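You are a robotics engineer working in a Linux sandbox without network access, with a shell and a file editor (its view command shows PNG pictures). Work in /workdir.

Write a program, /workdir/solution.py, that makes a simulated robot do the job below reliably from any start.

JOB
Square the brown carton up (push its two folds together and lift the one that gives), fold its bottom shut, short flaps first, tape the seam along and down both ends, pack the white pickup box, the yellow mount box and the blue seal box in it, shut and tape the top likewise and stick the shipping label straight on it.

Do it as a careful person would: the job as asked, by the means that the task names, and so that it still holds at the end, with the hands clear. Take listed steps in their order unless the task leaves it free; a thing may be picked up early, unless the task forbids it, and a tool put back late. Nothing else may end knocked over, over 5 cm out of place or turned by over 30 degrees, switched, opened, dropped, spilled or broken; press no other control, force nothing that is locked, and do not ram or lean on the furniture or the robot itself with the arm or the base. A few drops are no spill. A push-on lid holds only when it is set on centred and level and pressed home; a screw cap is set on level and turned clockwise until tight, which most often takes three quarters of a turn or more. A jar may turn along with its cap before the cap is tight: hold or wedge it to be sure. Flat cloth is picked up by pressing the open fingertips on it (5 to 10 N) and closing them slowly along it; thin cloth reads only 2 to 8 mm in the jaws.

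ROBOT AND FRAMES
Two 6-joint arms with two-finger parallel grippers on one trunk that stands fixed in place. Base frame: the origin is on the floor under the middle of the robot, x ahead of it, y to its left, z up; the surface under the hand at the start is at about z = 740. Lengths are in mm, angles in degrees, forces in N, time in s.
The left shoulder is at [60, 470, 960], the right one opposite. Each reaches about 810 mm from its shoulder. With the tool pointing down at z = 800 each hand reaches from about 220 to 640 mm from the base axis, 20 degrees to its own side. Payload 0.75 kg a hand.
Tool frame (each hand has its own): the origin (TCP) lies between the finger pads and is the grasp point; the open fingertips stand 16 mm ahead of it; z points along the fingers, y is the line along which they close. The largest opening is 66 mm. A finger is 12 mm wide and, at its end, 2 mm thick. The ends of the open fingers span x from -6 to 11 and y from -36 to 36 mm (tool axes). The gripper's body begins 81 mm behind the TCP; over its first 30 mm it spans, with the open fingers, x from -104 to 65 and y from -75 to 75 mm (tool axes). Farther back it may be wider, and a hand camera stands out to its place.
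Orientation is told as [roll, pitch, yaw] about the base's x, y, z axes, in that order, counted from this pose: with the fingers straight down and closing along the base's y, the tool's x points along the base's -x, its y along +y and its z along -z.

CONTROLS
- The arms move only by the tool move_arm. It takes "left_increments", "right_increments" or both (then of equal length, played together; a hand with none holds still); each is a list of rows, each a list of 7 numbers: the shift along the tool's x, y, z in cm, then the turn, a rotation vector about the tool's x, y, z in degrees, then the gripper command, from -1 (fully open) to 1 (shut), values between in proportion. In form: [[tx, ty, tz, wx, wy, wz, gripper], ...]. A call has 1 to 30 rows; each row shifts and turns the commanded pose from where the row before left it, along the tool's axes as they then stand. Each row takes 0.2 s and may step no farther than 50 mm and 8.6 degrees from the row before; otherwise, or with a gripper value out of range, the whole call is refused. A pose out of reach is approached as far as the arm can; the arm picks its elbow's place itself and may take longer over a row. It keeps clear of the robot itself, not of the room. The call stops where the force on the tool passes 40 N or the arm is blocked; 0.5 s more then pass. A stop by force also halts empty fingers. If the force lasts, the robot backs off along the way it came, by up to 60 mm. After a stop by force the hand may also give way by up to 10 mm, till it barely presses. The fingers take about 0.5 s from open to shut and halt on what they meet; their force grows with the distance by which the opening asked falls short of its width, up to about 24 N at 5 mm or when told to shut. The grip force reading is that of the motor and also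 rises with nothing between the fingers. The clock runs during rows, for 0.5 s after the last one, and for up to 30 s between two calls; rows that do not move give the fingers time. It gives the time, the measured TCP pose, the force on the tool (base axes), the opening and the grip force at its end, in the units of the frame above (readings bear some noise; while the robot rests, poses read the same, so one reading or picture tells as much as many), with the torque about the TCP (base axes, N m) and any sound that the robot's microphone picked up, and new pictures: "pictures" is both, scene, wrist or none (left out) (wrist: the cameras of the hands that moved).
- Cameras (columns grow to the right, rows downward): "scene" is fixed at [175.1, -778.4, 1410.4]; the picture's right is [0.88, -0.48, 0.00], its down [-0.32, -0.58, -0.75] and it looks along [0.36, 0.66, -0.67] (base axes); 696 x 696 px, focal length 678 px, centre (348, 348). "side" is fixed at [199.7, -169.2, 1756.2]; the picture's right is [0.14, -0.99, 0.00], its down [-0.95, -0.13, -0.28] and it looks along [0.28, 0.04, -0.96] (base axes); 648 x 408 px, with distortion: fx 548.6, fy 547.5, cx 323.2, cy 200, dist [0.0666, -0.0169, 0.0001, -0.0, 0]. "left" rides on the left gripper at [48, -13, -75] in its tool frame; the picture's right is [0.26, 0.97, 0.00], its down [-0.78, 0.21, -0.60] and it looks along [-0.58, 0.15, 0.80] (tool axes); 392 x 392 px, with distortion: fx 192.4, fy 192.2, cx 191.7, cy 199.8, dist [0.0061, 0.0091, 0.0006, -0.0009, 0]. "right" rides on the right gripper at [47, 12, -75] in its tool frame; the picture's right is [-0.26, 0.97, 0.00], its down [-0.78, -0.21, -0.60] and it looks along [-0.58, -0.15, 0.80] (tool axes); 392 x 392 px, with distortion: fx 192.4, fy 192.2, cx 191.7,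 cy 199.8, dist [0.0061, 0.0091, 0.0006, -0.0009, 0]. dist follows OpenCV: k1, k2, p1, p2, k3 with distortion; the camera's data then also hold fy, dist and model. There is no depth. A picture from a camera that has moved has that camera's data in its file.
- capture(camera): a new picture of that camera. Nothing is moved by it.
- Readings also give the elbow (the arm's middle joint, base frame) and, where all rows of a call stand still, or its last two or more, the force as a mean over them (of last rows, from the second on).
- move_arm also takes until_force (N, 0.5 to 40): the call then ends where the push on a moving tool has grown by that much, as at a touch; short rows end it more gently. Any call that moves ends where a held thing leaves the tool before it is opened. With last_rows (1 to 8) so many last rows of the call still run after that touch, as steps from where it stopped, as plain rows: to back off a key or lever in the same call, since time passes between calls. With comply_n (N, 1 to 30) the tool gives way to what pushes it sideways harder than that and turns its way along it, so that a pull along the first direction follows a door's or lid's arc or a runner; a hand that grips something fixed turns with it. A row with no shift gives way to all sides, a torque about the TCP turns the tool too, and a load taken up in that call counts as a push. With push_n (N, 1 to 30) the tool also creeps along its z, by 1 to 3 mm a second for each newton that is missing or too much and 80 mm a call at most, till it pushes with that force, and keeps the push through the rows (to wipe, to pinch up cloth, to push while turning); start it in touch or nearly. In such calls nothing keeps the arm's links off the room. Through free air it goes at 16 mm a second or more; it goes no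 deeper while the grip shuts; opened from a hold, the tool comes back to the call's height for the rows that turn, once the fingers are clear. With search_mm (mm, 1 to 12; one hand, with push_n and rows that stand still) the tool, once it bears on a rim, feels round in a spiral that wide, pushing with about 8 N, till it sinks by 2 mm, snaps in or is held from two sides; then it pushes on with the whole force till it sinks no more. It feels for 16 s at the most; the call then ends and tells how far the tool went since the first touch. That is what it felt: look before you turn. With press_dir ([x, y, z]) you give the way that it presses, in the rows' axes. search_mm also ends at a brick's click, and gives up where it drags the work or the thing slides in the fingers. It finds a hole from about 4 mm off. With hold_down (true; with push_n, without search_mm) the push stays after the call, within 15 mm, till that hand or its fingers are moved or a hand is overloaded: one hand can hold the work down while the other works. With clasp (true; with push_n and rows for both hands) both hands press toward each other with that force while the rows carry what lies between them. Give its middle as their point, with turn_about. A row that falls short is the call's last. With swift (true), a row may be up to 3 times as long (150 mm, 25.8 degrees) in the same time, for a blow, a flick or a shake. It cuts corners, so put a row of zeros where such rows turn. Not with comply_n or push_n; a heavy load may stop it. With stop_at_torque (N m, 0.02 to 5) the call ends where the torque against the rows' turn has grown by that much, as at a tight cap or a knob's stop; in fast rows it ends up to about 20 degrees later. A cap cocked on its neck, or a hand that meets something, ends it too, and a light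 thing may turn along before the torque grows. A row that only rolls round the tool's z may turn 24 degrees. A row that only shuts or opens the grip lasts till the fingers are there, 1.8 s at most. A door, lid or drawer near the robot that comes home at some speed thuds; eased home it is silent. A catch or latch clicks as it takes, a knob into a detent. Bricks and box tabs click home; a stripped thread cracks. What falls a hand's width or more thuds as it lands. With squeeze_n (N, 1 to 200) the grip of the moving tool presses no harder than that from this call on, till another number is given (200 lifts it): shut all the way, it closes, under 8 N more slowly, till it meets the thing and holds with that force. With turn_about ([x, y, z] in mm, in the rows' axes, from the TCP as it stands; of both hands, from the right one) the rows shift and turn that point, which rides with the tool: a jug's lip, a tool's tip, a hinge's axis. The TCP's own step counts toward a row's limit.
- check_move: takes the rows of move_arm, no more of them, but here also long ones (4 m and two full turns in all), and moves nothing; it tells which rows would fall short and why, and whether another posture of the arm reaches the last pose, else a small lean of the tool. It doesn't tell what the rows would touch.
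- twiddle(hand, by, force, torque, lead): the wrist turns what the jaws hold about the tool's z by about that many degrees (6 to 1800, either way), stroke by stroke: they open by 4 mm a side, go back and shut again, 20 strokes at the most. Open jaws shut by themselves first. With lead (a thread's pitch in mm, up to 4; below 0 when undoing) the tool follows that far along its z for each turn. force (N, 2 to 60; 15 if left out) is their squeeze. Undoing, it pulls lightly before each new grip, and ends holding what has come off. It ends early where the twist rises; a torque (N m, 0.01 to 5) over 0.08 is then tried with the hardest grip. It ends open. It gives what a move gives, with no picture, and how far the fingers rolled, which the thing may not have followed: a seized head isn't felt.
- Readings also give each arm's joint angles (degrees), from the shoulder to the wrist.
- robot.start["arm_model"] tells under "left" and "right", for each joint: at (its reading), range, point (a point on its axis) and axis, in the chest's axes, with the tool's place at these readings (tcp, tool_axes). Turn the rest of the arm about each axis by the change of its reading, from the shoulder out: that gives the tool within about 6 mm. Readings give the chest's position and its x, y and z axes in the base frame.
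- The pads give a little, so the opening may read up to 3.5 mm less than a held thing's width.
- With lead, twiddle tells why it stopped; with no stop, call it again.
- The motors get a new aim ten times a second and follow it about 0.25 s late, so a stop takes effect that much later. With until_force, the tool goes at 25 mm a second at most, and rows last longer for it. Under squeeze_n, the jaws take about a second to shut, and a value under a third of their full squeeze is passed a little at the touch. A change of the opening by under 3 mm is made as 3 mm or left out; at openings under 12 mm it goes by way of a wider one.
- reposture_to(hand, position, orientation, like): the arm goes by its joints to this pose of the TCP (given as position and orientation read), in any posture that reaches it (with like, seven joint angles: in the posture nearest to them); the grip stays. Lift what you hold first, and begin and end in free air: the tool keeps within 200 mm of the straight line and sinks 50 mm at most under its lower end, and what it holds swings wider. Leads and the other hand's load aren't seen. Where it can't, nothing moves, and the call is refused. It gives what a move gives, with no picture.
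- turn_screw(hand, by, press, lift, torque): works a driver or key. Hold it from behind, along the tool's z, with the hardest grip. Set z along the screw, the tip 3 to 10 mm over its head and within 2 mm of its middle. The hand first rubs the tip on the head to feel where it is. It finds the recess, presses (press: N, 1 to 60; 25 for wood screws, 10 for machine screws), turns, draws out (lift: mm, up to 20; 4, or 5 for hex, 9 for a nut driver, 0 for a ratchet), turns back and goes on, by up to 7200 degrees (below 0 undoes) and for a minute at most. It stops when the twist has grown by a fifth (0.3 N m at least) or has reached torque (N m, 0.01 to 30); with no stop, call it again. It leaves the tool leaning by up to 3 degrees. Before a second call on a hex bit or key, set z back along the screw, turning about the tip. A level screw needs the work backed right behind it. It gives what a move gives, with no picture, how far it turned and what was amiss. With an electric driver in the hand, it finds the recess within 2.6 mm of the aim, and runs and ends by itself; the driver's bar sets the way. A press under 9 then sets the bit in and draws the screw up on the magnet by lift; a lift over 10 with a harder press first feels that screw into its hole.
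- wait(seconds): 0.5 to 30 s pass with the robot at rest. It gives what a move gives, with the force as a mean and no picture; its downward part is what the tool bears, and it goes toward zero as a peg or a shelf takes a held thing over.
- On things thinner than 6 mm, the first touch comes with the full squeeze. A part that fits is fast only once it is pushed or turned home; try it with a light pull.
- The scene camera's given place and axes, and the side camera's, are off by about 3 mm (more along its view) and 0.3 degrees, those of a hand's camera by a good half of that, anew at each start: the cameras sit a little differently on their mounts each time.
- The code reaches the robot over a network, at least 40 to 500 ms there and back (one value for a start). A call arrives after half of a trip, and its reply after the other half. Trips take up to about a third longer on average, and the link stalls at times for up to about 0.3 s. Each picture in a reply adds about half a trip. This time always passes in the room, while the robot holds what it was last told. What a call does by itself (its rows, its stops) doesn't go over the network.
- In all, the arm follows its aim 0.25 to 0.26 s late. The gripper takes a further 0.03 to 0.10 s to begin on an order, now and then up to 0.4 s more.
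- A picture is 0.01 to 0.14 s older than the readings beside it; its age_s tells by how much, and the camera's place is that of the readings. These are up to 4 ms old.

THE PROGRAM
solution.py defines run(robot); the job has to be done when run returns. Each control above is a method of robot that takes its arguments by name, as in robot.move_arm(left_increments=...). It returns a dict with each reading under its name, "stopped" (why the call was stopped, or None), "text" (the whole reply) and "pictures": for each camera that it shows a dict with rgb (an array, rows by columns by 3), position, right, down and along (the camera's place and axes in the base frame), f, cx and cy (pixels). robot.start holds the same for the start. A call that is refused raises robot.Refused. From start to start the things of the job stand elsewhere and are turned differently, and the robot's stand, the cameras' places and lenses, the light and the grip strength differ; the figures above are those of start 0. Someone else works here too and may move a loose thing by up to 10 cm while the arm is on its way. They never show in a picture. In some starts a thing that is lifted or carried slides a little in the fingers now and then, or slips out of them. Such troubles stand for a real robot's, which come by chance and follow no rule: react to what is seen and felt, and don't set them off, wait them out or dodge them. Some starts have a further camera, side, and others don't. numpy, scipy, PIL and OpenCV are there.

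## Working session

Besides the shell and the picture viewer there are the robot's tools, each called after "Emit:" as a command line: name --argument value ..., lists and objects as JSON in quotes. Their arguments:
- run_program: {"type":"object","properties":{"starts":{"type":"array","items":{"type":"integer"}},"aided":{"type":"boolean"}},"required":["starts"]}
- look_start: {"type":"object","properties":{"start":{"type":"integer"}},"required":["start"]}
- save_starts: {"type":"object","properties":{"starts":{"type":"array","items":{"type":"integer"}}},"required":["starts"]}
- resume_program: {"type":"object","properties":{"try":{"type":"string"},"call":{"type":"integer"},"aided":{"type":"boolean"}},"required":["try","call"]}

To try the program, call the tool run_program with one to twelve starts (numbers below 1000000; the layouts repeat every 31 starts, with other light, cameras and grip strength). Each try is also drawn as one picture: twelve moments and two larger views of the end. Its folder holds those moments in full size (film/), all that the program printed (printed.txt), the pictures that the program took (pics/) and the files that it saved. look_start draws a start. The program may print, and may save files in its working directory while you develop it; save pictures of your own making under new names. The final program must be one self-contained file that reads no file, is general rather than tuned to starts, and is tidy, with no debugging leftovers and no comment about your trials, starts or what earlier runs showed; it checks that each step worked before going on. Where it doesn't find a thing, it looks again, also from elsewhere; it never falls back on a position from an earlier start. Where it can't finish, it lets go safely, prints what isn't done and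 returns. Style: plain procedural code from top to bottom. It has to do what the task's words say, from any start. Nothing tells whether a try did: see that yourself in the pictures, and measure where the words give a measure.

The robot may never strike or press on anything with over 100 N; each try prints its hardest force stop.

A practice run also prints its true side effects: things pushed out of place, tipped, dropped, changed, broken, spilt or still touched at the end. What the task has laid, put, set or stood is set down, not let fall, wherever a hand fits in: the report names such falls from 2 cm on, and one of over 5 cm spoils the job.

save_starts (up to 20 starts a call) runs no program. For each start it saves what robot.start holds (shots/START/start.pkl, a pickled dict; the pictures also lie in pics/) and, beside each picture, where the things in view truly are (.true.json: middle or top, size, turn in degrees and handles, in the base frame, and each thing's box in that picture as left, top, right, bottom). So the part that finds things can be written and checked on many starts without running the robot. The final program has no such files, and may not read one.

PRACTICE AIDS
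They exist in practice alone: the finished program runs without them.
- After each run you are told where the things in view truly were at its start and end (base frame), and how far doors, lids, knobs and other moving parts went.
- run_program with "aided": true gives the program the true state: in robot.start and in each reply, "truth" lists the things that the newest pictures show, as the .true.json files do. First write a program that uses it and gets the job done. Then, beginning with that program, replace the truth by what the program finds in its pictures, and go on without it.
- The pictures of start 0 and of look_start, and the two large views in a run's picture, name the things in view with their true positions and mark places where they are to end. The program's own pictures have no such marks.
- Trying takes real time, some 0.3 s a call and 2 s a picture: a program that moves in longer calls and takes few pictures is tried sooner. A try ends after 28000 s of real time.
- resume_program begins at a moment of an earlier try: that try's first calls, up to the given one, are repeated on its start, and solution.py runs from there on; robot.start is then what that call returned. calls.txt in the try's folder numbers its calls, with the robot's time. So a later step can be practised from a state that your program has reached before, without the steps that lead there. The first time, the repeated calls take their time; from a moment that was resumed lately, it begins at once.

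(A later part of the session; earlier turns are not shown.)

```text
truly, parts that move: brown carton left bottom flap turns from 90 (shut) to 0 (open) degrees: 0 at the start, -0.3 to 103.3 on the way, 87.9 at the end; brown carton left wall turns from 90 (shut) to 0 (open) degrees: 2 at the start, 2 to 135 on the way, 88.9 at the end; brown carton front bottom flap turns from 90 (shut) to 0 (open) degrees: 0 at the start, -3.8 to 90.4 on the way, 52.4 at the end; brown carton back bottom flap turns from 90 (shut) to 0 (open) degrees: 0 at the start, 0 to 90.3 on the way, 52.4 at the end; brown carton left top flap turns from 90 (shut) to 0 (open) degrees: 0 at the start, 0 to 0 on the way, 0 at the end; brown carton back wall turns from 90 (shut) to 0 (open) degrees: 178 at the start, 45 to 178 on the way, 91.1 at the end; brown carton front top flap turns from 90 (shut) to 0 (open) degrees: 0 at the start, 0 to 11.7 on the way, 1.1 at the end; brown carton right top flap turns from 90 (shut) to 0 (open) degrees: -0 at the start, -0 to 0.1 on the way, 0.1 at the end
Could not shut and tape its bottom: there is no free place for the blue box.
Could not shut and tape its bottom: there is no free place for the blue box.
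Could not shut and tape its bottom: there is no free place for the blue box.
Could not shut and tape its bottom: there is no free place for the blue box.
Not done: shut and tape its bottom, turn it over, pack the boxes, shut and tape its top, stick the label on, put the tape gun back, take the hands away.

start 248: the program ran to its end; ended at 1843 s after 967 calls; force stops 0; side effects: none; picture: runs/099_start248/film.png
truly, at the start (base frame, mm): brown carton middle [502.0, -70.0, 742.0], turned -75.0 degrees; white pickup box middle [441.0, -453.0, 757.0], turned 178.0 degrees; brown carton inside top [458.0, -81.0, 818.0], turned -75.0 degrees; yellow mount box middle [413.0, 248.0, 760.0], turned -18.0 degrees; blue seal box middle [373.0, 132.0, 755.0], turned -160.0 degrees; shipping label middle [555.0, -451.0, 815.0], turned -97.0 degrees; brown carton back bottom flap middle [453.0, -238.0, 751.0], turned to 0.0 degrees (shut 90.0, open 0.0); brown carton right bottom flap middle [466.0, -271.0, 744.0], turned to -0.0 degrees (shut 90.0, open 0.0); brown carton left bottom flap middle [410.0, -58.0, 748.0], turned to 0.0 degrees (shut 90.0, open 0.0); brown carton back wall middle [539.0, -215.0, 751.0], turned to 178.0 degrees (shut 90.0, open 0.0); brown carton right wall middle [548.0, -249.0, 744.0], turned to 2.0 degrees (shut 90.0, open 0.0); brown carton front bottom flap middle [416.0, -93.0, 742.0], turned to 0.0 degrees (shut 90.0, open 0.0); brown carton left wall middle [493.0, -36.0, 748.0], turned to 2.0 degrees (shut 90.0, open 0.0); brown carton back top flap middle [625.0, -193.0, 751.0], turned to 0.0 degrees (shut 90.0, open 0.0); brown carton right top flap middle [630.0, -228.0, 744.0], turned to -0.0 degrees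 (shut 90.0, open 0.0); brown carton left top flap middle [575.0, -15.0, 748.0], turned to 0.0 degrees (shut 90.0, open 0.0)
truly, at the end (base frame, mm): brown carton middle [490.0, 23.0, 792.0], turned -92.0 degrees; white pickup box middle [379.0, -22.0, 764.0], turned -93.0 degrees; brown carton inside top [414.0, 25.0, 748.0], turned -92.0 degrees; yellow mount box middle [444.0, -30.0, 767.0], turned 87.0 degrees; blue seal box middle [417.0, 80.0, 762.0], turned -91.0 degrees; shipping label middle [378.0, 20.0, 845.0], turned -2.0 degrees
truly, parts that move: brown carton back bottom flap turns from 90 (shut) to 0 (open) degrees: 0 at the start, 0 to 90.3 on the way, 90 at the end; brown carton right bottom flap turns from 90 (shut) to 0 (open) degrees: -0 at the start, -1.1 to 100.2 on the way, 89.7 at the end; brown carton left bottom flap turns from 90 (shut) to 0 (open) degrees: 0 at the start, -0.5 to 106.6 on the way, 89.7 at the end; brown carton back wall turns from 90 (shut) to 0 (open) degrees: 178 at the start, 45 to 178 on the way, 92.6 at the end; brown carton right wall turns from 90 (shut) to 0 (open) degrees: 2 at the start, 2 to 135 on the way, 87.4 at the end; brown carton front bottom flap turns from 90 (shut) to 0 (open) degrees: 0 at the start, -4.3 to 90.3 on the way, 90 at the end; brown carton left wall turns from 90 (shut) to 0 (open) degrees: 2 at the start, 2 to 135 on the way, 87.4 at the end; brown carton back top flap turns from 90 (shut) to 0 (open) degrees: 0 at the start, -34 to 90.3 on the way, 90.3 at the end
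The carton is packed, taped and labelled.

start 249: the program ran to its end; ended at 2253 s after 1080 calls; force stops 0; side effects: none; picture: runs/099_start249/film.png
truly, at the start (base frame, mm): brown carton middle [434.0, -104.0, 742.0], turned -70.0 degrees; white pickup box middle [380.0, -488.0, 757.0], turned -118.0 degrees; brown carton inside top [392.0, -119.0, 818.0], turned -70.0 degrees; yellow mount box middle [325.0, 210.0, 760.0], turned 48.0 degrees; blue seal box middle [310.0, 308.0, 755.0], turned -84.0 degrees; shipping label middle [520.0, -428.0, 815.0], turned -123.0 degrees; brown carton back bottom flap middle [401.0, -275.0, 751.0], turned to 0.0 degrees (shut 90.0, open 0.0); brown carton right bottom flap middle [416.0, -306.0, 744.0], turned to -0.0 degrees (shut 90.0, open 0.0); brown carton back wall middle [484.0, -245.0, 751.0], turned to 178.0 degrees (shut 90.0, open 0.0); label feeder middle [541.0, -442.0, 777.0], turned -123.0 degrees; brown carton left bottom flap middle [342.0, -99.0, 748.0], turned to 0.0 degrees (shut 90.0, open 0.0); brown carton left wall middle [422.0, -70.0, 748.0], turned to 2.0 degrees (shut 90.0, open 0.0); brown carton back top flap middle [568.0, -215.0, 751.0], turned to 0.0 degrees (shut 90.0, open 0.0); brown carton right top flap middle [576.0, -249.0, 744.0], turned to -0.0 degrees (shut 90.0, open 0.0); brown carton front bottom flap middle [350.0, -134.0, 742.0], turned to 0.0 degrees (shut 90.0, open 0.0); red tape gun middle [475.0, 234.0, 769.0], turned -98.0 degrees
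truly, at the end (base frame, mm): brown carton middle [468.0, -55.0, 792.0], turned -94.0 degrees; white pickup box middle [358.0, -85.0, 764.0], turned 88.0 degrees; brown carton inside top [391.0, -50.0, 748.0], turned -94.0 degrees; yellow mount box middle [428.0, -99.0, 767.0], turned 91.0 degrees; blue seal box middle [399.0, 6.0, 762.0], turned 176.0 degrees; shipping label middle [347.0, -55.0, 845.0], turned -4.0 degrees; label feeder middle [541.0, -442.0, 777.0], turned -123.0 degrees
truly, parts that move: brown carton back bottom flap turns from 90 (shut) to 0 (open) degrees: 0 at the start, 0 to 90.3 on the way, 90 at the end; brown carton right bottom flap turns from 90 (shut) to 0 (open) degrees: -0 at the start, -0.1 to 102.7 on the way, 89.7 at the end; brown carton back wall turns from 90 (shut) to 0 (open) degrees: 178 at the start, 45 to 178 on the way, 92.5 at the end; brown carton left bottom flap turns from 90 (shut) to 0 (open) degrees: 0 at the start, 0 to 102.5 on the way, 89.7 at the end; brown carton left wall turns from 90 (shut) to 0 (open) degrees: 2 at the start, 2 to 135 on the way, 87.5 at the end; brown carton back top flap turns from 90 (shut) to 0 (open) degrees: 0 at the start, -35.2 to 90.3 on the way, 90.2 at the end; brown carton right top flap turns from 90 (shut) to 0 (open) degrees: -0 at the start, -0 to 100.3 on the way, 89.9 at the end; brown carton front bottom flap turns from 90 (shut) to 0 (open) degrees: 0 at the start, -4 to 90.3 on the way, 90 at the end
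Could not pack the boxes: the white box slipped out of the right hand.
Could not pack the boxes: the white box slipped out of the right hand.
The carton is packed, taped and labelled.

start 250: the program ran to its end; ended at 1882 s after 980 calls; force stops 0; side effects: none; picture: runs/099_start250/film.png
truly, at the start (base frame, mm): brown carton middle [405.0, -81.0, 742.0], turned -77.0 degrees; white pickup box middle [318.0, -412.0, 757.0], turned -163.0 degrees; brown carton inside top [362.0, -92.0, 818.0], turned -77.0 degrees; yellow mount box middle [306.0, 227.0, 760.0], turned -35.0 degrees; blue seal box middle [303.0, 104.0, 755.0], turned -80.0 degrees; shipping label middle [443.0, -417.0, 815.0], turned -95.0 degrees; label feeder middle [469.0, -420.0, 777.0], turned -95.0 degrees; brown carton back wall middle [440.0, -227.0, 751.0], turned to 178.0 degrees (shut 90.0, open 0.0); brown carton back bottom flap middle [353.0, -248.0, 751.0], turned to 0.0 degrees (shut 90.0, open 0.0); brown carton back top flap middle [526.0, -207.0, 751.0], turned to 0.0 degrees (shut 90.0, open 0.0); brown carton left bottom flap middle [314.0, -67.0, 748.0], turned to 0.0 degrees (shut 90.0, open 0.0); leaflet middle [703.0, -263.0, 873.0], turned -106.0 degrees; brown carton left wall middle [397.0, -47.0, 748.0], turned to 2.0 degrees (shut 90.0, open 0.0); brown carton front bottom flap middle [319.0, -102.0, 742.0], turned to 0.0 degrees (shut 90.0, open 0.0); brown carton left top flap middle [480.0, -28.0, 748.0], turned to 0.0 degrees (shut 90.0, open 0.0); red tape gun middle [487.0, 218.0, 769.0], turned -103.0 degrees
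truly, at the end (base frame, mm): brown carton middle [465.0, -109.0, 792.0], turned -92.0 degrees; white pickup box middle [354.0, -148.0, 764.0], turned -91.0 degrees; brown carton inside top [389.0, -106.0, 748.0], turned -92.0 degrees; yellow mount box middle [422.0, -158.0, 767.0], turned 89.0 degrees; blue seal box middle [391.0, -50.0, 762.0], turned -91.0 degrees; shipping label middle [353.0, -111.0, 845.0], turned -2.0 degrees; label feeder middle [469.0, -420.0, 777.0], turned -95.0 degrees; brown carton right top flap middle [385.0, -183.0, 839.0], turned to 89.9 degrees (shut 90.0, open 0.0); brown carton right wall middle [385.0, -222.0, 792.0], turned to 87.4 degrees (shut 90.0, open 0.0)
truly, parts that move: brown carton back wall turns from 90 (shut) to 0 (open) degrees: 178 at the start, 45 to 178 on the way, 92.6 at the end; brown carton back bottom flap turns from 90 (shut) to 0 (open) degrees: 0 at the start, 0 to 90.3 on the way, 90 at the end; brown carton back top flap turns from 90 (shut) to 0 (open) degrees: 0 at the start, -32.7 to 90.3 on the way, 90.2 at the end; brown carton left bottom flap turns from 90 (shut) to 0 (open) degrees: 0 at the start, 0 to 102.4 on the way, 89.7 at the end; brown carton left wall turns from 90 (shut) to 0 (open) degrees: 2 at the start, 2 to 135 on the way, 87.4 at the end; brown carton front bottom flap turns from 90 (shut) to 0 (open) degrees: 0 at the start, -3.5 to 90.3 on the way, 90 at the end; brown carton left top flap turns from 90 (shut) to 0 (open) degrees: 0 at the start, -0.6 to 99.8 on the way, 89.9 at the end; brown carton front top flap turns from 90 (shut) to 0 (open) degrees: 0 at the start, -39 to 90.3 on the way, 90.2 at the end
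The carton is packed, taped and labelled.

start 251: the program ran to its end; ended at 2025 s after 990 calls; force stops 0; side effects: none; picture: runs/099_start251/film.png
truly, at the start (base frame, mm): white pickup box middle [340.0, -482.0, 757.0], turned 82.0 degrees; brown carton inside top [356.0, -34.0, 818.0], turned -97.0 degrees; yellow mount box middle [386.0, 313.0, 760.0], turned -56.0 degrees; blue seal box middle [302.0, 142.0, 755.0], turned 148.0 degrees; shipping label middle [460.0, -442.0, 815.0], turned -90.0 degrees; brown carton left bottom flap middle [320.0, 6.0, 748.0], turned to 0.0 degrees (shut 90.0, open 0.0); brown carton left wall middle [404.0, -4.0, 748.0], turned to 2.0 degrees (shut 90.0, open 0.0); brown carton front bottom flap middle [312.0, -28.0, 742.0], turned to 0.0 degrees (shut 90.0, open 0.0); brown carton left top flap middle [489.0, -15.0, 748.0], turned to 0.0 degrees (shut 90.0, open 0.0); brown carton front top flap middle [488.0, -50.0, 742.0], turned to 0.0 degrees (shut 90.0, open 0.0); brown carton back wall middle [382.0, -188.0, 751.0], turned to 178.0 degrees (shut 90.0, open 0.0); brown carton back bottom flap middle [293.0, -177.0, 751.0], turned to 0.0 degrees (shut 90.0, open 0.0); brown carton right top flap middle [462.0, -233.0, 744.0], turned to -0.0 degrees (shut 90.0, open 0.0); brown carton back top flap middle [470.0, -199.0, 751.0], turned to 0.0 degrees (shut 90.0, open 0.0); red tape gun middle [570.0, 260.0, 769.0], turned -104.0 degrees; label feeder middle [486.0, -441.0, 777.0], turned -90.0 degrees
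truly, at the end (base frame, mm): brown carton middle [461.0, -48.0, 792.0], turned -91.0 degrees; white pickup box middle [351.0, -91.0, 764.0], turned -91.0 degrees; brown carton inside top [384.0, -47.0, 748.0], turned -91.0 degrees; yellow mount box middle [418.0, -100.0, 767.0], turned 87.0 degrees; blue seal box middle [386.0, 6.0, 762.0], turned 89.0 degrees; shipping label middle [350.0, -51.0, 845.0], turned 0.0 degrees; label feeder middle [486.0, -441.0, 777.0], turned -90.0 degrees
truly, parts that move: brown carton left bottom flap turns from 90 (shut) to 0 (open) degrees: 0 at the start, -0.2 to 102.2 on the way, 89.7 at the end; brown carton left wall turns from 90 (shut) to 0 (open) degrees: 2 at the start, 2 to 135 on the way, 87.6 at the end; brown carton front bottom flap turns from 90 (shut) to 0 (open) degrees: 0 at the start, -3.5 to 90.3 on the way, 90 at the end; brown carton left top flap turns from 90 (shut) to 0 (open) degrees: 0 at the start, -0.2 to 99.6 on the way, 89.9 at the end; brown carton front top flap turns from 90 (shut) to 0 (open) degrees: 0 at the start, -40.4 to 90.3 on the way, 90.2 at the end; brown carton back wall turns from 90 (shut) to 0 (open) degrees: 178 at the start, 45 to 178 on the way, 92.4 at the end; brown carton back bottom flap turns from 90 (shut) to 0 (open) degrees: 0 at the start, 0 to 90.3 on the way, 90 at the end; brown carton right top flap turns from 90 (shut) to 0 (open) degrees: -0 at the start, -0 to 100 on the way, 90 at the end
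Taking it up again: the tape gun slipped out of the left hand.
The carton is packed, taped and labelled.

start 252: the program ran to its end; ended at 1954 s after 983 calls; force stops 0; side effects: none; picture: runs/099_start252/film.png
truly, at the start (base frame, mm): brown carton middle [476.0, -45.0, 742.0], turned -112.0 degrees; white pickup box middle [287.0, -346.0, 757.0], turned -19.0 degrees; brown carton inside top [435.0, -28.0, 818.0], turned -112.0 degrees; yellow mount box middle [249.0, 361.0, 760.0], turned -107.0 degrees; blue seal box middle [251.0, 14.0, 755.0], turned -152.0 degrees; shipping label middle [444.0, -408.0, 815.0], turned -91.0 degrees; brown carton left bottom flap middle [410.0, 19.0, 748.0], turned to 0.0 degrees (shut 90.0, open 0.0); red tape gun middle [394.0, 294.0, 769.0], turned -89.0 degrees; brown carton front bottom flap middle [393.0, -12.0, 742.0], turned to 0.0 degrees (shut 90.0, open 0.0); brown carton left wall middle [489.0, -12.0, 748.0], turned to 2.0 degrees (shut 90.0, open 0.0); brown carton back wall middle [421.0, -184.0, 751.0], turned to 178.0 degrees (shut 90.0, open 0.0); brown carton right bottom flap middle [329.0, -185.0, 744.0], turned to -0.0 degrees (shut 90.0, open 0.0); brown carton back bottom flap middle [338.0, -151.0, 751.0], turned to 0.0 degrees (shut 90.0, open 0.0); brown carton back top flap middle [503.0, -217.0, 751.0], turned to 0.0 degrees (shut 90.0, open 0.0); label feeder middle [470.0, -408.0, 777.0], turned -91.0 degrees; brown carton left top flap middle [568.0, -44.0, 748.0], turned to 0.0 degrees (shut 90.0, open 0.0)
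truly, at the end (base frame, mm): brown carton middle [466.0, -43.0, 792.0], turned -91.0 degrees; white pickup box middle [355.0, -88.0, 764.0], turned 89.0 degrees; brown carton inside top [389.0, -42.0, 748.0], turned -91.0 degrees; yellow mount box middle [424.0, -99.0, 767.0], turned -93.0 degrees; blue seal box middle [393.0, 11.0, 762.0], turned 179.0 degrees; shipping label middle [354.0, -45.0, 845.0], turned -1.0 degrees; label feeder middle [470.0, -408.0, 777.0], turned -92.0 degrees; red tape gun middle [396.0, 293.0, 769.0], turned -89.0 degrees
truly, parts that move: brown carton left bottom flap turns from 90 (shut) to 0 (open) degrees: 0 at the start, -0.4 to 101.8 on the way, 89.7 at the end; brown carton front bottom flap turns from 90 (shut) to 0 (open) degrees: 0 at the start, -4.3 to 90.3 on the way, 90 at the end; brown carton left wall turns from 90 (shut) to 0 (open) degrees: 2 at the start, 2 to 135 on the way, 88.1 at the end; brown carton back wall turns from 90 (shut) to 0 (open) degrees: 178 at the start, 45 to 178 on the way, 91.9 at the end; brown carton right bottom flap turns from 90 (shut) to 0 (open) degrees: -0 at the start, -0 to 103.3 on the way, 89.7 at the end; brown carton back bottom flap turns from 90 (shut) to 0 (open) degrees: 0 at the start, 0 to 90.3 on the way, 90 at the end; brown carton back top flap turns from 90 (shut) to 0 (open) degrees: 0 at the start, -33.9 to 90.3 on the way, 90.3 at the end; brown carton left top flap turns from 90 (shut) to 0 (open) degrees: 0 at the start, -1.1 to 99.7 on the way, 90 at the end
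The carton is packed, taped and labelled.
```

```bash
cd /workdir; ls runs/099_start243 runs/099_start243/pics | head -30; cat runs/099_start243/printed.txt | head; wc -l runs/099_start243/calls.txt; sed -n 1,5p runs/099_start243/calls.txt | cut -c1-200
```

```text
runs/099_start243:
calls.txt
film
film.png
pics
printed.txt
solution.py

runs/099_start243/pics:
000_left.json
000_left.png
000_right.json
000_right.png
000_scene.json
000_scene.png
000_side.json
000_side.png
006_left.json
006_left.png
009_left.json
009_left.png
013_left.json
013_left.png
016_left.json
016_left.png
020_left.json
020_left.png
026_right.json
026_right.png
029_right.json
Could not shut and tape its bottom: the left hand cannot reach [361. -97. 987.].
Could not shut and tape its bottom: the left hand cannot reach [367. -96. 987.].
Could not shut and tape its bottom: the left hand cannot reach [371. -99. 981.].
Could not shut and tape its bottom: the left hand cannot reach [371. -99. 981.].
Not done: shut and tape its bottom, turn it over, pack the boxes, shut and tape its top, stick the label on, put the tape gun back, take the hands away.
413 runs/099_start243/calls.txt
1 3.3 s move_arm
2 4.2 s reposture_to
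3 8.1 s move_arm
4 9.0 s reposture_to
5 9.1 s capture
```

View /workdir/runs/099_start243/film.png

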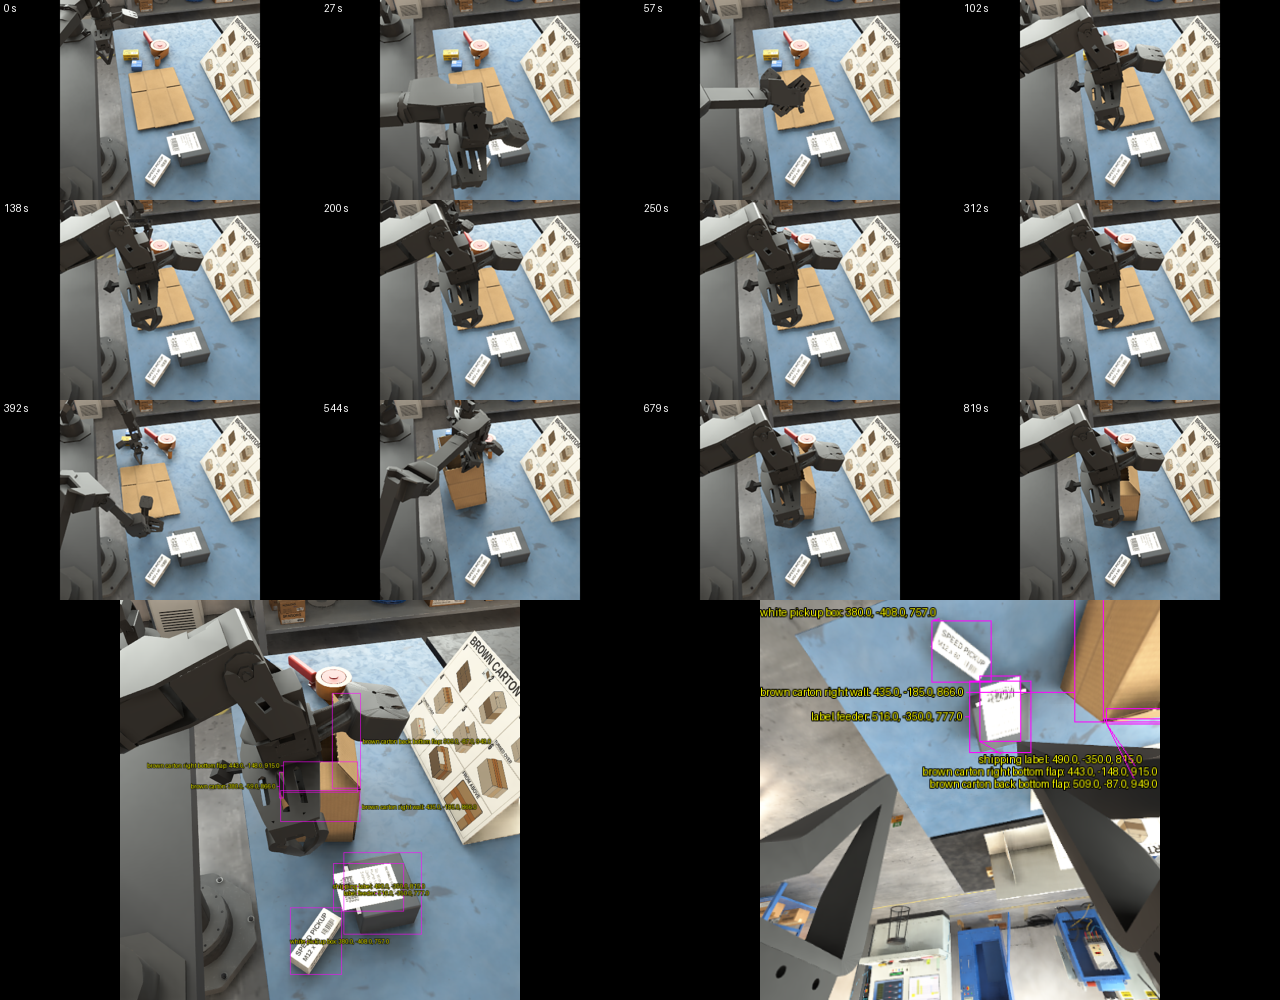

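View /workdir/runs/099_start247/film.png

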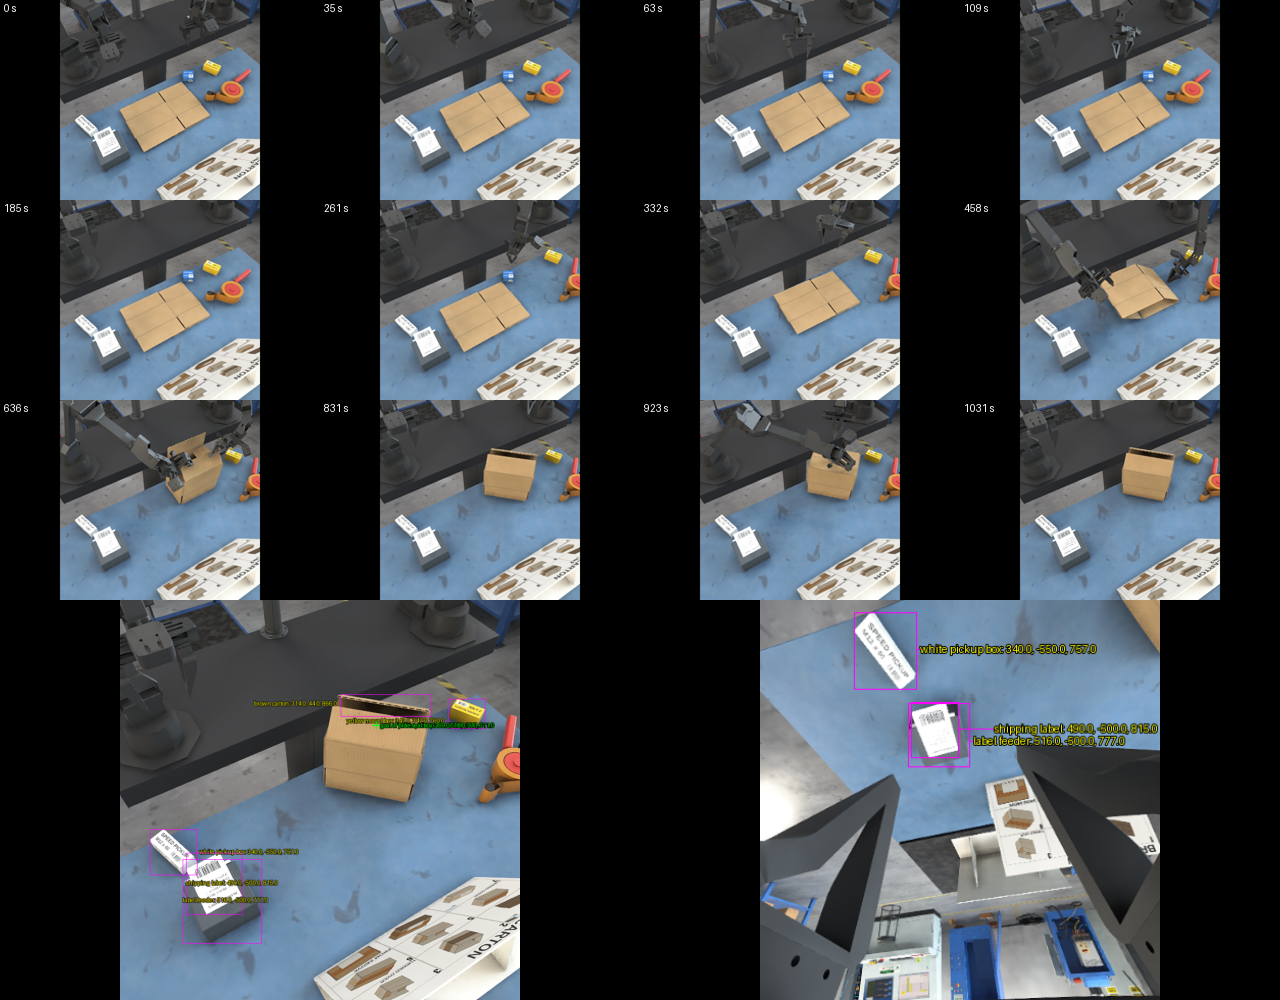

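```bash
cd /workdir/dev; wc -l p/*; grep -n "no free place\|cannot reach\|not as expected" p/*.py; cat p/4*.py
```

```text
   252 p/0_geometry.py
   353 p/1_0motion.py
    94 p/1a_shapes.py
   225 p/2_vision.py
   251 p/3_survey.py
   192 p/4_handling.py
   287 p/5_erect.py
   222 p/6_flaps.py
   171 p/7_tape.py
   221 p/8_pack.py
   114 p/9_run.py
  2382 total
p/1_0motion.py:77:        raise Trouble(f"the {side} hand cannot reach {np.round(tool[:3, 3])}")
p/1_0motion.py:93:            raise Trouble(f"the {side} hand cannot reach {np.round(goal[:3, 3])}")
p/1_0motion.py:211:        raise Trouble(f"the {side} hand cannot reach {np.round(tool[:3, 3])}")
p/4_handling.py:36:        raise Trouble(f"there is no free place for the {name}")
p/4_handling.py:184:        raise Trouble(f"there is no free place for the {name}")
p/5_erect.py:73:        raise Trouble("the carton is not as expected")


# ---------------------------------------------------------------- picking up and putting down

GRIP_DEPTH = 21
GUN_HANDLE, GUN_GRIP = 22, np.array([-48.0, -20, 24])


def gun_hold(droop=40):
    """The gun's frame in the tool's; it is gripped at a slant, and can pivot between the pads."""
    return pose(orientation=ry(-droop) @ np.diag([1.0, -1, -1])) @ pose(-GUN_GRIP)


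def holds_for(name):
    """The ways to hold a thing, each as its frame in the tool's frame."""
    if name == GUN:
        return [gun_hold()]
    length, width, height = BOXES[name]
    hold = pose((TIP[0] + (length - width) / 8, 0, TIP[2] - GRIP_DEPTH + height), DOWN)
    return [hold @ pose(orientation=rz(turn)) for turn in range(0, 360, 90 if length == width else 180)]


def grasp_room(name, side, frame, hold):
    tool = frame @ inverse(hold)
    return room_for([{side: tool}, {side: shifted(tool, 45 * Z)}], [name, "table"])


def over(side, tool, height):
    return eased(side, shifted(tool, height * Z))


def slide_free(name, side):
    """Presses on a box that stands too close to something to be gripped, and drags it away."""
    frame, goal, (length, _, height) = things[name].frame, free_place(name, []), BOXES[name]
    if goal is None:
        raise Trouble(f"there is no free place for the {name}")
    shift = goal[:3, 3] - frame[:3, 3]

    def room(tool):
        return room_for([{side: shifted(tool, step)} for step in (45 * Z, 0 * Z, shift / 2, shift)], [name, "table"])

    jaws([side], 22)
    slants = [(0, 0), *((14, towards) for towards in range(0, 360, 90))]
    tools = [frame @ leaning(np.array([along * length, 0, height]), tilt, towards, towards + roll)
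             for along, (tilt, towards), roll in product((0, -0.22, 0.22), slants, (90, 270, 0, 180))]
    tool = max(tools, key=lambda tool: min(room(tool), 8))
    if room(tool) < 1:
        raise Trouble(f"the {side} hand cannot get at the {name}")
    travel(side, over(side, tool, 70))
    go({side: shifted(tool, 12 * Z)}, step=12)
    move({side: pushing(side, tool, -6 * Z)}, step=6)
    aim = shift
    for _ in range(2):
        move({side: pushing(side, shifted(tool, aim), 3 * unit(shift) - 6 * Z)}, step=6)
        slid = (tool_now(side) - tool)[:3, 3] * (1, 1, 0)
        aim = aim + np.clip(shift - slid, -20, 20)
    things[name].frame = shifted(frame, slid)
    move({side: shifted(tool_now(side), 15 * Z)}, {side: over(side, tool_now(side), 70)}, step=10)
    jaws([side], OPEN)


def clear_handle(side):
    """Moves any box that lies so close to the gun's handle that a finger would come down on it."""
    zones = [cuboid((-25, -42, -30), (30, 42, 25), things[GUN].frame @ inverse(gun_hold()))]
    for name in BOXES:
        if things[name].frame is not None and gap_of(name, zones) < 30:
            inspect(name, side)
            if gap_of(name, zones) < 0:
                move_away(name, side, zones + work_zones())


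def pick(name, side, later=lambda hold: 999):
    """Takes a thing up; later(hold) tells how much room that hold leaves where the thing is to go."""
    thing, arm, last_place = things[name], arms[side], np.zeros(2)
    width = GUN_HANDLE if name == GUN else BOXES[name][1]
    jaws([side], OPEN)
    for _ in range(6):
        inspect(name, side)
        if name == GUN:
            clear_handle(side)
        hold = max(holds_for(name), key=lambda hold: min(grasp_room(name, side, thing.frame, hold), later(hold)))
        if name in BOXES and grasp_room(name, side, thing.frame, hold) < 3:
            slide_free(name, side)
            continue
        tool = thing.frame @ inverse(hold)
        travel(side, over(side, tool, 70))
        go({side: shifted(tool, (45 if name == GUN else 32) * Z)}, step=15)
        middle = thing.frame[:2, 3]
        frame = locate(name, [snapshot(side)], (middle - 200, middle + 200), 0.45)
        # Glare can hide it from here; then it is enough that it has stayed where it was at the last approach.
        if frame is None and norm(middle - last_place) < 8:
            frame = thing.frame
        last_place = middle
        if frame is not None and norm(frame[:2, 3] - middle) < 10:
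            grasps = [frame @ inverse(other) for other in holds_for(name)]
            tool = min(grasps, key=lambda grasp: apart(grasp, tool, 1, 1))
            go({side: shifted(tool, 25 * Z)}, step=10)
            lower(side, tool)
            if tool_now(side)[2, 3] < tool[2, 3] + 7:
                if grip([side], width, 200 if name == GUN else 10):
                    arm.held, arm.hold, arm.origin = name, hold, tool @ hold
                    arm.load, thing.frame = apply(hold, wire(thing.solids, 15)), None
                    if name == GUN and world.home_of_gun is None:
                        world.home_of_gun = arm.origin
                    move({side: over(side, tool, 60)}, step=10)
                    return
                jaws([side], OPEN)
        move({side: over(side, tool, 70)}, step=20)
    raise Trouble(f"the {name} could not be gripped")


def lower(side, tool):
    """Takes the hand straight to a pose near by, with the allowance for sag that its aim has now."""
    move({side: shifted(tool, tool_aimed(side)[:3, 3] - tool_now(side)[:3, 3])}, step=7)


def carry(name, side, use, later=lambda hold: 999):
    """Takes a thing up, unless it is in the hand, and uses it; where it slips out, takes it up again."""
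    for tries_left in (2, 1, 0):
        try:
            if arms[side].held is None:
                pick(name, side, later)
            return use()
        except Dropped as why:
            if not tries_left:
                raise
            say(f"Taking it up again: {why}.")
            withdraw([side], 50 * Z)


def let_go(side, opening=OPEN):
    arm = arms[side]
    things[arm.held].frame = on_table(*place_of(tool_now(side) @ arm.hold))
    arm.held = arm.load = None
    jaws([side], opening)


def put(side, frame):
    """Sets the held thing down on the table."""
    arm = arms[side]
    tool = frame @ inverse(arm.hold)
    travel(side, over(side, tool, 100 if arm.held == GUN else 70))
    go({side: shifted(tool, (60 if arm.held == GUN else 20) * Z)}, step=15)
    move({side: tool}, step=8)
    if tool_now(side)[2, 3] > tool[2, 3] + 3:
        lower(side, shifted(tool, -2 * Z))
    let_go(side)
    move({side: shifted(tool, 35 * Z)}, {side: over(side, tool, 80)}, step=15)


def free_place(name, zones):
    """The nearest place for a thing that is on the table, out of the zones, and where a hand can get at it."""
    thing, side, solids = things[name], mover_of(name), obstacles([name, "table"]) + zones
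    x, y, yaw = place_of(thing.frame)
    outline_of_thing, choice = wire(thing.solids, 25), []
    turns = range(-45, 46, 15) if name == GUN else (0, 45, 90, 135)
    for spot in product(range(270, 660, 20), range(-640, 641, 20), yaw + np.array(turns)):
        if 230 < norm(spot[:2] - SHOULDER[side][:2]) < 530 and inside_table(spot) > 45:
            choice.append((norm(np.subtract(spot, (x, y, yaw))), spot))
    for room, (_, spot) in product((28, 12), sorted(choice)):
        frame = on_table(*spot)
        if (gap(apply(frame, outline_of_thing), solids) > room
                and min(map(inside_table, footprint(frame, thing.solids))) > 10
                and max(grasp_room(name, side, frame, hold) for hold in holds_for(name)) > room / 2):
            return frame
    return None


def mover_of(name):
    return LEFT if name == GUN else side_of(things[name].frame[:2, 3] + (0, 100))


def in_the_way(zones):
    return [name for name in (GUN, *BOXES) if gap_of(name, zones) < 0]


def gap_of(name, zones):
    return gap(apply(things[name].frame, wire(things[name].solids, 15)), zones)


def move_away(name, side, zones):
    frame = free_place(name, zones)
    if frame is None:
        raise Trouble(f"there is no free place for the {name}")
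    carry(name, side, lambda: put(side, frame), lambda hold: grasp_room(name, side, frame, hold))


def clear(zones):
    """Moves the boxes and the gun that are in the zones out of them."""
    for name in in_the_way(zones):
        rest(OTHER[mover_of(name)])
        move_away(name, mover_of(name), zones)
```

```bash
cd /workdir/dev; cat p/6_flaps.py; sed -n 1,58p p/7_tape.py; sed -n 150,171p p/7_tape.py
```

```text
# ---------------------------------------------------------------- turning the carton and shutting its flaps

SLANTED = -135.0  # the carton's yaw for taping
FRONT, BACK = ("front", OPEN_END), ("back", OPEN_END)
SHORT_FLAPS = ("left", OPEN_END), ("right", OPEN_END)


def seam_frame(frame=None):
    """The frame on the open end of the standing carton, level with the hinges; x runs along the seam to the left."""
    return (things[CARTON].frame if frame is None else frame) @ pose(OPEN_END * HINGE["front"] * Y, rx(90) @ rz(180))


def bend(flaps):
    things[CARTON].flaps.update(flaps)
    set_carton()


def swing(goal):
    """Slides the standing carton to an x, y and yaw, with the fingers astride two opposite upright edges."""
    carton = things[CARTON]
    start = place_of(carton.frame)
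    start[2] = goal[2] + wrap(start[2] - goal[2])
    corner = np.array([LONG + SHORT * cos(carton.skew), SHORT * sin(carton.skew), 0]) / 2 + (CARD, CARD, 0)
    squeeze, at = 1 + 2 * (is_shut(OPEN_END) + is_shut(FAR_END)) + len(world.packed), TIP - 6 * X

    def finger(side, share, lean, out, push=0):
        frame, inward = on_table(*start + (goal - start) * share) @ pose(62 * Z, rz(180)), SIGN[side] * unit((1, 1, 0))
        tool = frame @ aimed((21 - out) * inward - SIGN[side] * corner, cos(lean) * inward - sin(lean) * Z,
                             np.cross(Z, inward), at)
        return pushing(side, eased(side, tool, 8), SIGN[side] * push * frame[:3, :3] @ unit(corner), at)

    def astride(share, out=0, push=0):
        return {side: finger(side, share, leans[side], out, push) for side in SIDES}

    def room(side, lean):
        return min(20, room_for([{side: finger(side, share, lean, 45)} for share in (0, 1)], [CARTON]))

    leans = {side: max(choice, key=lambda lean: room(side, lean))
             for side, choice in ((LEFT, (34, 42, 26)), (RIGHT, (56, 48)))}
    foresee({"place": goal})
    jaws(SIDES, 42)
    bring({side: over(side, tool, 50) for side, tool in astride(0, 45).items()}, *map(astride, np.linspace(0, 1, 7)))
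    go(astride(0, 35), astride(0, 14), step=15)
    move(astride(0), astride(0, push=squeeze), step=6)
    count = int(norm((goal - start) * (1, 1, 3)) / 15) + 1
    move(*(astride(share, push=squeeze) for share in shares(count)), step=15, pause=2)
    move(astride(1), astride(1, 35), step=8)
    withdraw(SIDES, 60 * Z)
    set_carton(goal)
    measure_carton()


def turn_to(yaw, spot=None):
    goal = np.array([*(world.spot if spot is None else spot), yaw])
    for attempt in range(4):
        if (np.abs(wrap(goal - place_of(things[CARTON].frame))) < np.array([25, 18, 6]) + 2 * attempt).all():
            return
        swing(goal)
    raise Trouble("the carton does not follow the hands")


def on_short_flap(angle, y, reach=50, off=0):
    """A point on the outside of the left short flap, in the seam's frame."""
    return apply(pose((LONG / 2, y, -CARD), ry(-angle)), (4.5 + off, 0, reach))


def on_long_flap(way, x, angle, reach, off=0):
    """A point on the outside of the front (way 1) or back flap, in the seam's frame, and the flap's inward normal."""
    flap = pose((x, way * SHORT / 2, 0), rx(way * angle))
    return apply(flap, (0, way * (4.5 + off), reach)), -way * flap[:3, 1]


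def straddle(point, tilt, roll=0, press=0):
    """The front fingertips are at the point, mirrored for the right hand; rolling raises the other fingers."""
    stage, seam = {}, seam_frame()
    for side in SIDES:
        way = SIGN[side]
        orientation = axes((way * sin(tilt), 0, -cos(tilt)), -way * Y) @ rz(-way * roll)
        finger = np.array([0, -way * (arms[side].jaws / 2 + 1), TIP[2]])
        tool = seam @ pose(point * (-way, 1, 1) - orientation @ finger, orientation)
        stage[side] = pushing(side, tool, -press * Z, finger)
    return stage


def fold_short_flaps():
    """Folds both short flaps in, beyond level; they spring half way back."""
    def centred(angle, off=0):
        return straddle(on_short_flap(angle, OPEN / 2 + 1, 58 if angle < 25 else 55, off),
                        np.clip(84 - angle, 45, 64 if is_shut(FAR_END) else 84))

    for _ in range(3):
        start = min(things[CARTON].flaps.get(flap, 0) for flap in SHORT_FLAPS)
        if start > 35:
            return
        turn_to(ACROSS)
        foresee_flaps(*(dict(zip(SHORT_FLAPS, angles)) for angles in product((start, 52.0), repeat=2)))
        jaws(SIDES, OPEN)
        bring(centred(start, 40))
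        go(centred(start, 12), step=20)
        move(*map(centred, np.linspace(start, 110, 23)), step=8)
        move(*map(centred, (90, 60, 40)), raised(centred(40), 50))
        bend(dict.fromkeys(SHORT_FLAPS, 52.0))
        measure_carton()
    raise Trouble("the short flaps do not stay bent")


def start_back_flap():
    """Bends the back flap over the short ones, far enough for it to keep them down.

    It jams against short flaps that stand up. So one finger of each hand keeps a short flap down,
    while the hand rolls about that finger and the other one shuts on the back flap.
    """
    def on_short(angle, roll=0, press=0, y=-23):
        return straddle(on_short_flap(angle, y, 30), 54, roll, press)

    turn_to(ACROSS)
    wide = -23 + FLAP * sin(min(things[CARTON].flaps.get(BACK, 0), 0))
    foresee_flaps({BACK: 15.0}, {**dict.fromkeys(SHORT_FLAPS, 85.0), BACK: 32.0})
    jaws(SIDES, OPEN)
    bring(raised(on_short(30, y=wide), 70))
    go(raised(on_short(30, y=wide), 5), on_short(30), step=15)
    move(*(on_short(angle, 0, (angle - 30) / 6) for angle in range(40, 91, 10)), step=8)
    move(*(on_short(92, roll, 13) for roll in range(10, 71, 10)), step=10, turn=2.6)
    note("rolled", *(apply(inverse(seam_frame()) @ tool_now(side), TIP) for side in SIDES))
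    for opening, press in ((56, 13), (46, 13), (36, 13), (28, 13), (22, 13), (40, 10), (OPEN, 5)):
        for arm in arms.values():
            arm.jaws = opening
        move(on_short(92, 70, press))
    stage = on_short(85, 70)
    move(stage, *({side: tool @ pose(-back * Z) for side, tool in stage.items()} for back in (20, 70)), step=12)
    bend({**dict.fromkeys(SHORT_FLAPS, 85.0), BACK: 32.0})
    measure_carton()
    if things[CARTON].flaps.get(BACK, 0) < 26:
        raise Trouble("the back flap does not stay bent")


def pinch_front_flap():
    """Takes the upright front flap with the left hand, and gives that hand's pose in the seam's frame."""
    seam, angle = seam_frame(), things[CARTON].flaps.get(FRONT, 0)
    hold = pose(SHORT / 2 * Y, rx(angle)) @ aimed(np.array([-35, CARD / 2, 55]), (-0.1, -0.1, -1), -Y, PAD)
    jaws([LEFT], 46)
    travel(LEFT, eased(LEFT, seam @ hold @ pose(-55 * Z), 4))
    go({LEFT: eased(LEFT, seam @ hold @ pose(-35 * Z), 4)})
    move({LEFT: seam @ hold}, step=12)
    if not grip([LEFT], CARD, 15):
        raise Trouble("the front flap is not between the fingers")
    return hold


def fork_at(seam, point, towards=55, tilt=45, finger=0):
    return seam @ leaning(np.array(point, float), tilt, towards, at=TIP_EDGE + finger * Y)


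def shut_long_flaps():
    """Turns the carton for taping and folds its long flaps; the right hand stays on them."""
    carton = things[CARTON]
    pinched = carton.flaps.get(FRONT, 0) < 20
    if world.packed or not pinched:
        turn_to(SLANTED)
    rest(RIGHT)
    foresee({"place": np.array([*world.spot, SLANTED])})
    if pinched:
        hold, start = pinch_front_flap(), seam_frame()
        if not world.packed:
            set_carton((*world.spot, SLANTED))
            move(*({LEFT: shifted(blend(start, seam_frame(), share) @ hold, 6 * Z)} for share in np.linspace(0, 1, 10)),
                 {LEFT: shifted(seam_frame() @ hold, -4 * Z)}, turn=4, step=12)
        set_carton(place_of(tool_now(LEFT) @ inverse(hold) @ pose(orientation=rz(180))))
    seam = seam_frame()
    foresee_flaps({BACK: 45.0}, {BACK: 45.0, FRONT: 20.0}, {BACK: 45.0, FRONT: 45.0})

    def back_flap(angle, off=0, push=0, brace=0):
        point, inward = on_long_flap(-1, 25, angle, 55, off)
        force = seam[:3, :3] @ (push * inward + brace * Y)
        return {RIGHT: pushing(RIGHT, fork_at(seam, point, finger=OPEN / 2), force)}

    def front_flap(angle, off=0, push=0, reach=64):
        point, inward = on_long_flap(1, -15, angle, reach, off)
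        return {LEFT: pushing(LEFT, seam @ leaning(point, 52, -90, at=TIP[2] * Z), push * seam[:3, :3] @ inward)}

    start = carton.flaps[BACK] - 2
    jaws([RIGHT], OPEN)
    travel(RIGHT, over(RIGHT, back_flap(start, 25)[RIGHT], 35))
    go(back_flap(start, 15))
    move(*(back_flap(angle, push=min(6, (angle - start) / 5)) for angle in np.linspace(start, 85, 7)),
         back_flap(90, push=17), step=10, turn=3)
    note("back flap down", apply(inverse(seam) @ tool_now(RIGHT), TIP), apply(inverse(seam) @ back_flap(90)[RIGHT], TIP))
    if not near(back_flap(90), 18):
        raise Trouble("the back flap does not go down")
    bend({BACK: 90.0})
    start = carton.flaps.get(FRONT, 0)
    if pinched:
        jaws([LEFT], 33)
        withdraw([LEFT], -50 * tool_aimed(LEFT)[:3, 2])
    jaws([LEFT], 0)
    travel(LEFT, over(LEFT, front_flap(start, 25)[LEFT], 40))
    go(front_flap(start, 10), step=15)
    move(*({**front_flap(angle, push=6), **back_flap(90, push=17, brace=6 * cos(angle))}
           for angle in np.linspace(start, 60, 6)[1:]), step=7, turn=3)
    move({**front_flap(75, push=6, reach=58), **back_flap(90, push=13)},
         {**front_flap(90, push=12, reach=52), **back_flap(90, push=13)}, step=8, turn=3)
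    bend({FRONT: 90.0})
    heights = [apply(inverse(seam) @ tool_now(side), TIP) for side in SIDES]
    note("long flaps", *heights)
    if max(height[2] for height in heights) > 20:
        raise Trouble("the long flaps do not go down")
    move({RIGHT: fork_at(seam, (55, -39, 8))}, {RIGHT: pushing(RIGHT, fork_at(seam, (55, 0, 8)), 3 * seam[:3, 1])},
         {RIGHT: pushing(RIGHT, fork_at(seam, (55, 0, CARD)), -14 * Z)}, step=8)
    move(*({LEFT: seam @ leaning(np.array(point), 52, -90)} for point in ((-15, 26, 20), (-25, 90, 60))), step=15)
    note("held", apply(inverse(seam) @ tool_now(RIGHT), TIP_EDGE))


def hold_shut_carton():
    turn_to(SLANTED)
    foresee_flaps({BACK: 45.0, FRONT: 45.0})
    seam = seam_frame()
    jaws([RIGHT], OPEN)
    travel(RIGHT, fork_at(seam, (55, 0, 60)))
    go({RIGHT: fork_at(seam, (55, 0, 20))})
    move({RIGHT: pushing(RIGHT, fork_at(seam, (55, 0, CARD)), -14 * Z)}, step=8)


# ---------------------------------------------------------------- taping

END = LONG / 2 + CARD  # from the carton's middle to the outside of an end wall


def gun_at(seam, point, lean):
    """The gun with its roller at this point of the seam's frame, and its handle leading by `lean`."""
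    orientation = np.column_stack([-Z, -X, Y]) @ rz(lean)
    return seam @ pose(point - orientation @ ROLLER, orientation)


def run_tape():
    """Rolls the gun up the near end, along the seam and down the far end, and cuts the tape off there.

    A push across the gun twists its handle between the pads, which shows as a wider opening of the fingers.
    So the gun stays nearly upright along the seam, and leans only for the far end.
    """
    seam, arm, lag, sounds, openings = seam_frame(), arms[LEFT], np.zeros(3), [], []
    on_wall, on_top, holding = (0, 1, 1), (1, 1, 0), tool_now(RIGHT)

    def aim(point, lean, force=(0, 0, 0)):
        tool = gun_at(seam, point + lag, lean) @ inverse(arm.hold)
        return pushing(LEFT, tool, seam[:3, :3] @ force, apply(arm.hold, ROLLER))

    def room_at(point, lean):
        joints = joints_for(LEFT, gun_at(seam, np.array(point), lean) @ inverse(arm.hold), joints_aimed(LEFT))
        return -99 if joints is None else min(4 * margin(joints), clearance(LEFT, [joints], obstacles([CARTON])))

    def roll(point, lean=0, force=(0, 0, 0), free=(1, 1, 1), until=None, step=10):
        """Steers the roller to the point; what it falls short in the free directions is added to the next aims."""
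        for _ in range(5):
            sounds.append(move({LEFT: aim(point, lean, force)}, step=step, turn=4))
            openings.append(arm.opening)
            twist = 4.4 * (arm.opening - min(openings)) * np.sign(force[0]) * (free == on_wall)
            reached = apply(inverse(seam) @ tool_now(LEFT) @ arm.hold @ turned(rz(twist), GUN_GRIP), ROLLER)
            miss = (point - reached) * free
            lag[:] = np.clip(lag + 0.7 * np.clip(miss, -15, 15), -25, 25)
            note("roller", point, reached, lag, sounds[-1])
            if until is None or until(*reached):
                break
        else:
            if norm(miss) > 10:
                raise Trouble("the roller does not follow the carton")
        return reached

    def approach():
        """The gun droops between the pads; pushing its roller against the front wall sets it to a known slant."""
        arm.hold, lag[:] = gun_hold(39), 0
        if not near({RIGHT: holding}, 15):
            raise Trouble("the right hand has left the flaps")
        travel(LEFT, aim((10, 195, 20), 0))
        roll((10, 190, -45), until=lambda x, y, z: abs(z + 45) < 5)
        roll((10, 109, -45), until=lambda x, y, z: y < 111, step=6)
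        roll((0, 125, -40))
        roll((-60, 115, 40))
        roll((-160, 0, 40), 6, step=15)


def shut_and_tape():
    for _ in range(3):
        if not is_shut(OPEN_END):
            if things[CARTON].flaps.get(BACK, 0) < 26:
                fold_short_flaps()
                start_back_flap()
            shut_long_flaps()
        elif tape_is_whole():
            return
        else:
            hold_shut_carton()
        run_tape()
        bend(dict.fromkeys(SHORT_FLAPS, 90.0))
        stand = arms[LEFT].origin
        carry(GUN, LEFT, lambda: put(LEFT, stand))
        measure_carton(in_doubt=True)
    if not is_shut(OPEN_END):
        raise Trouble("no tape holds the flaps")
    if not tape_is_whole():
        world.flaws.append(f"the tape on the {'top' if world.packed else 'bottom'} seems to have a gap")
```

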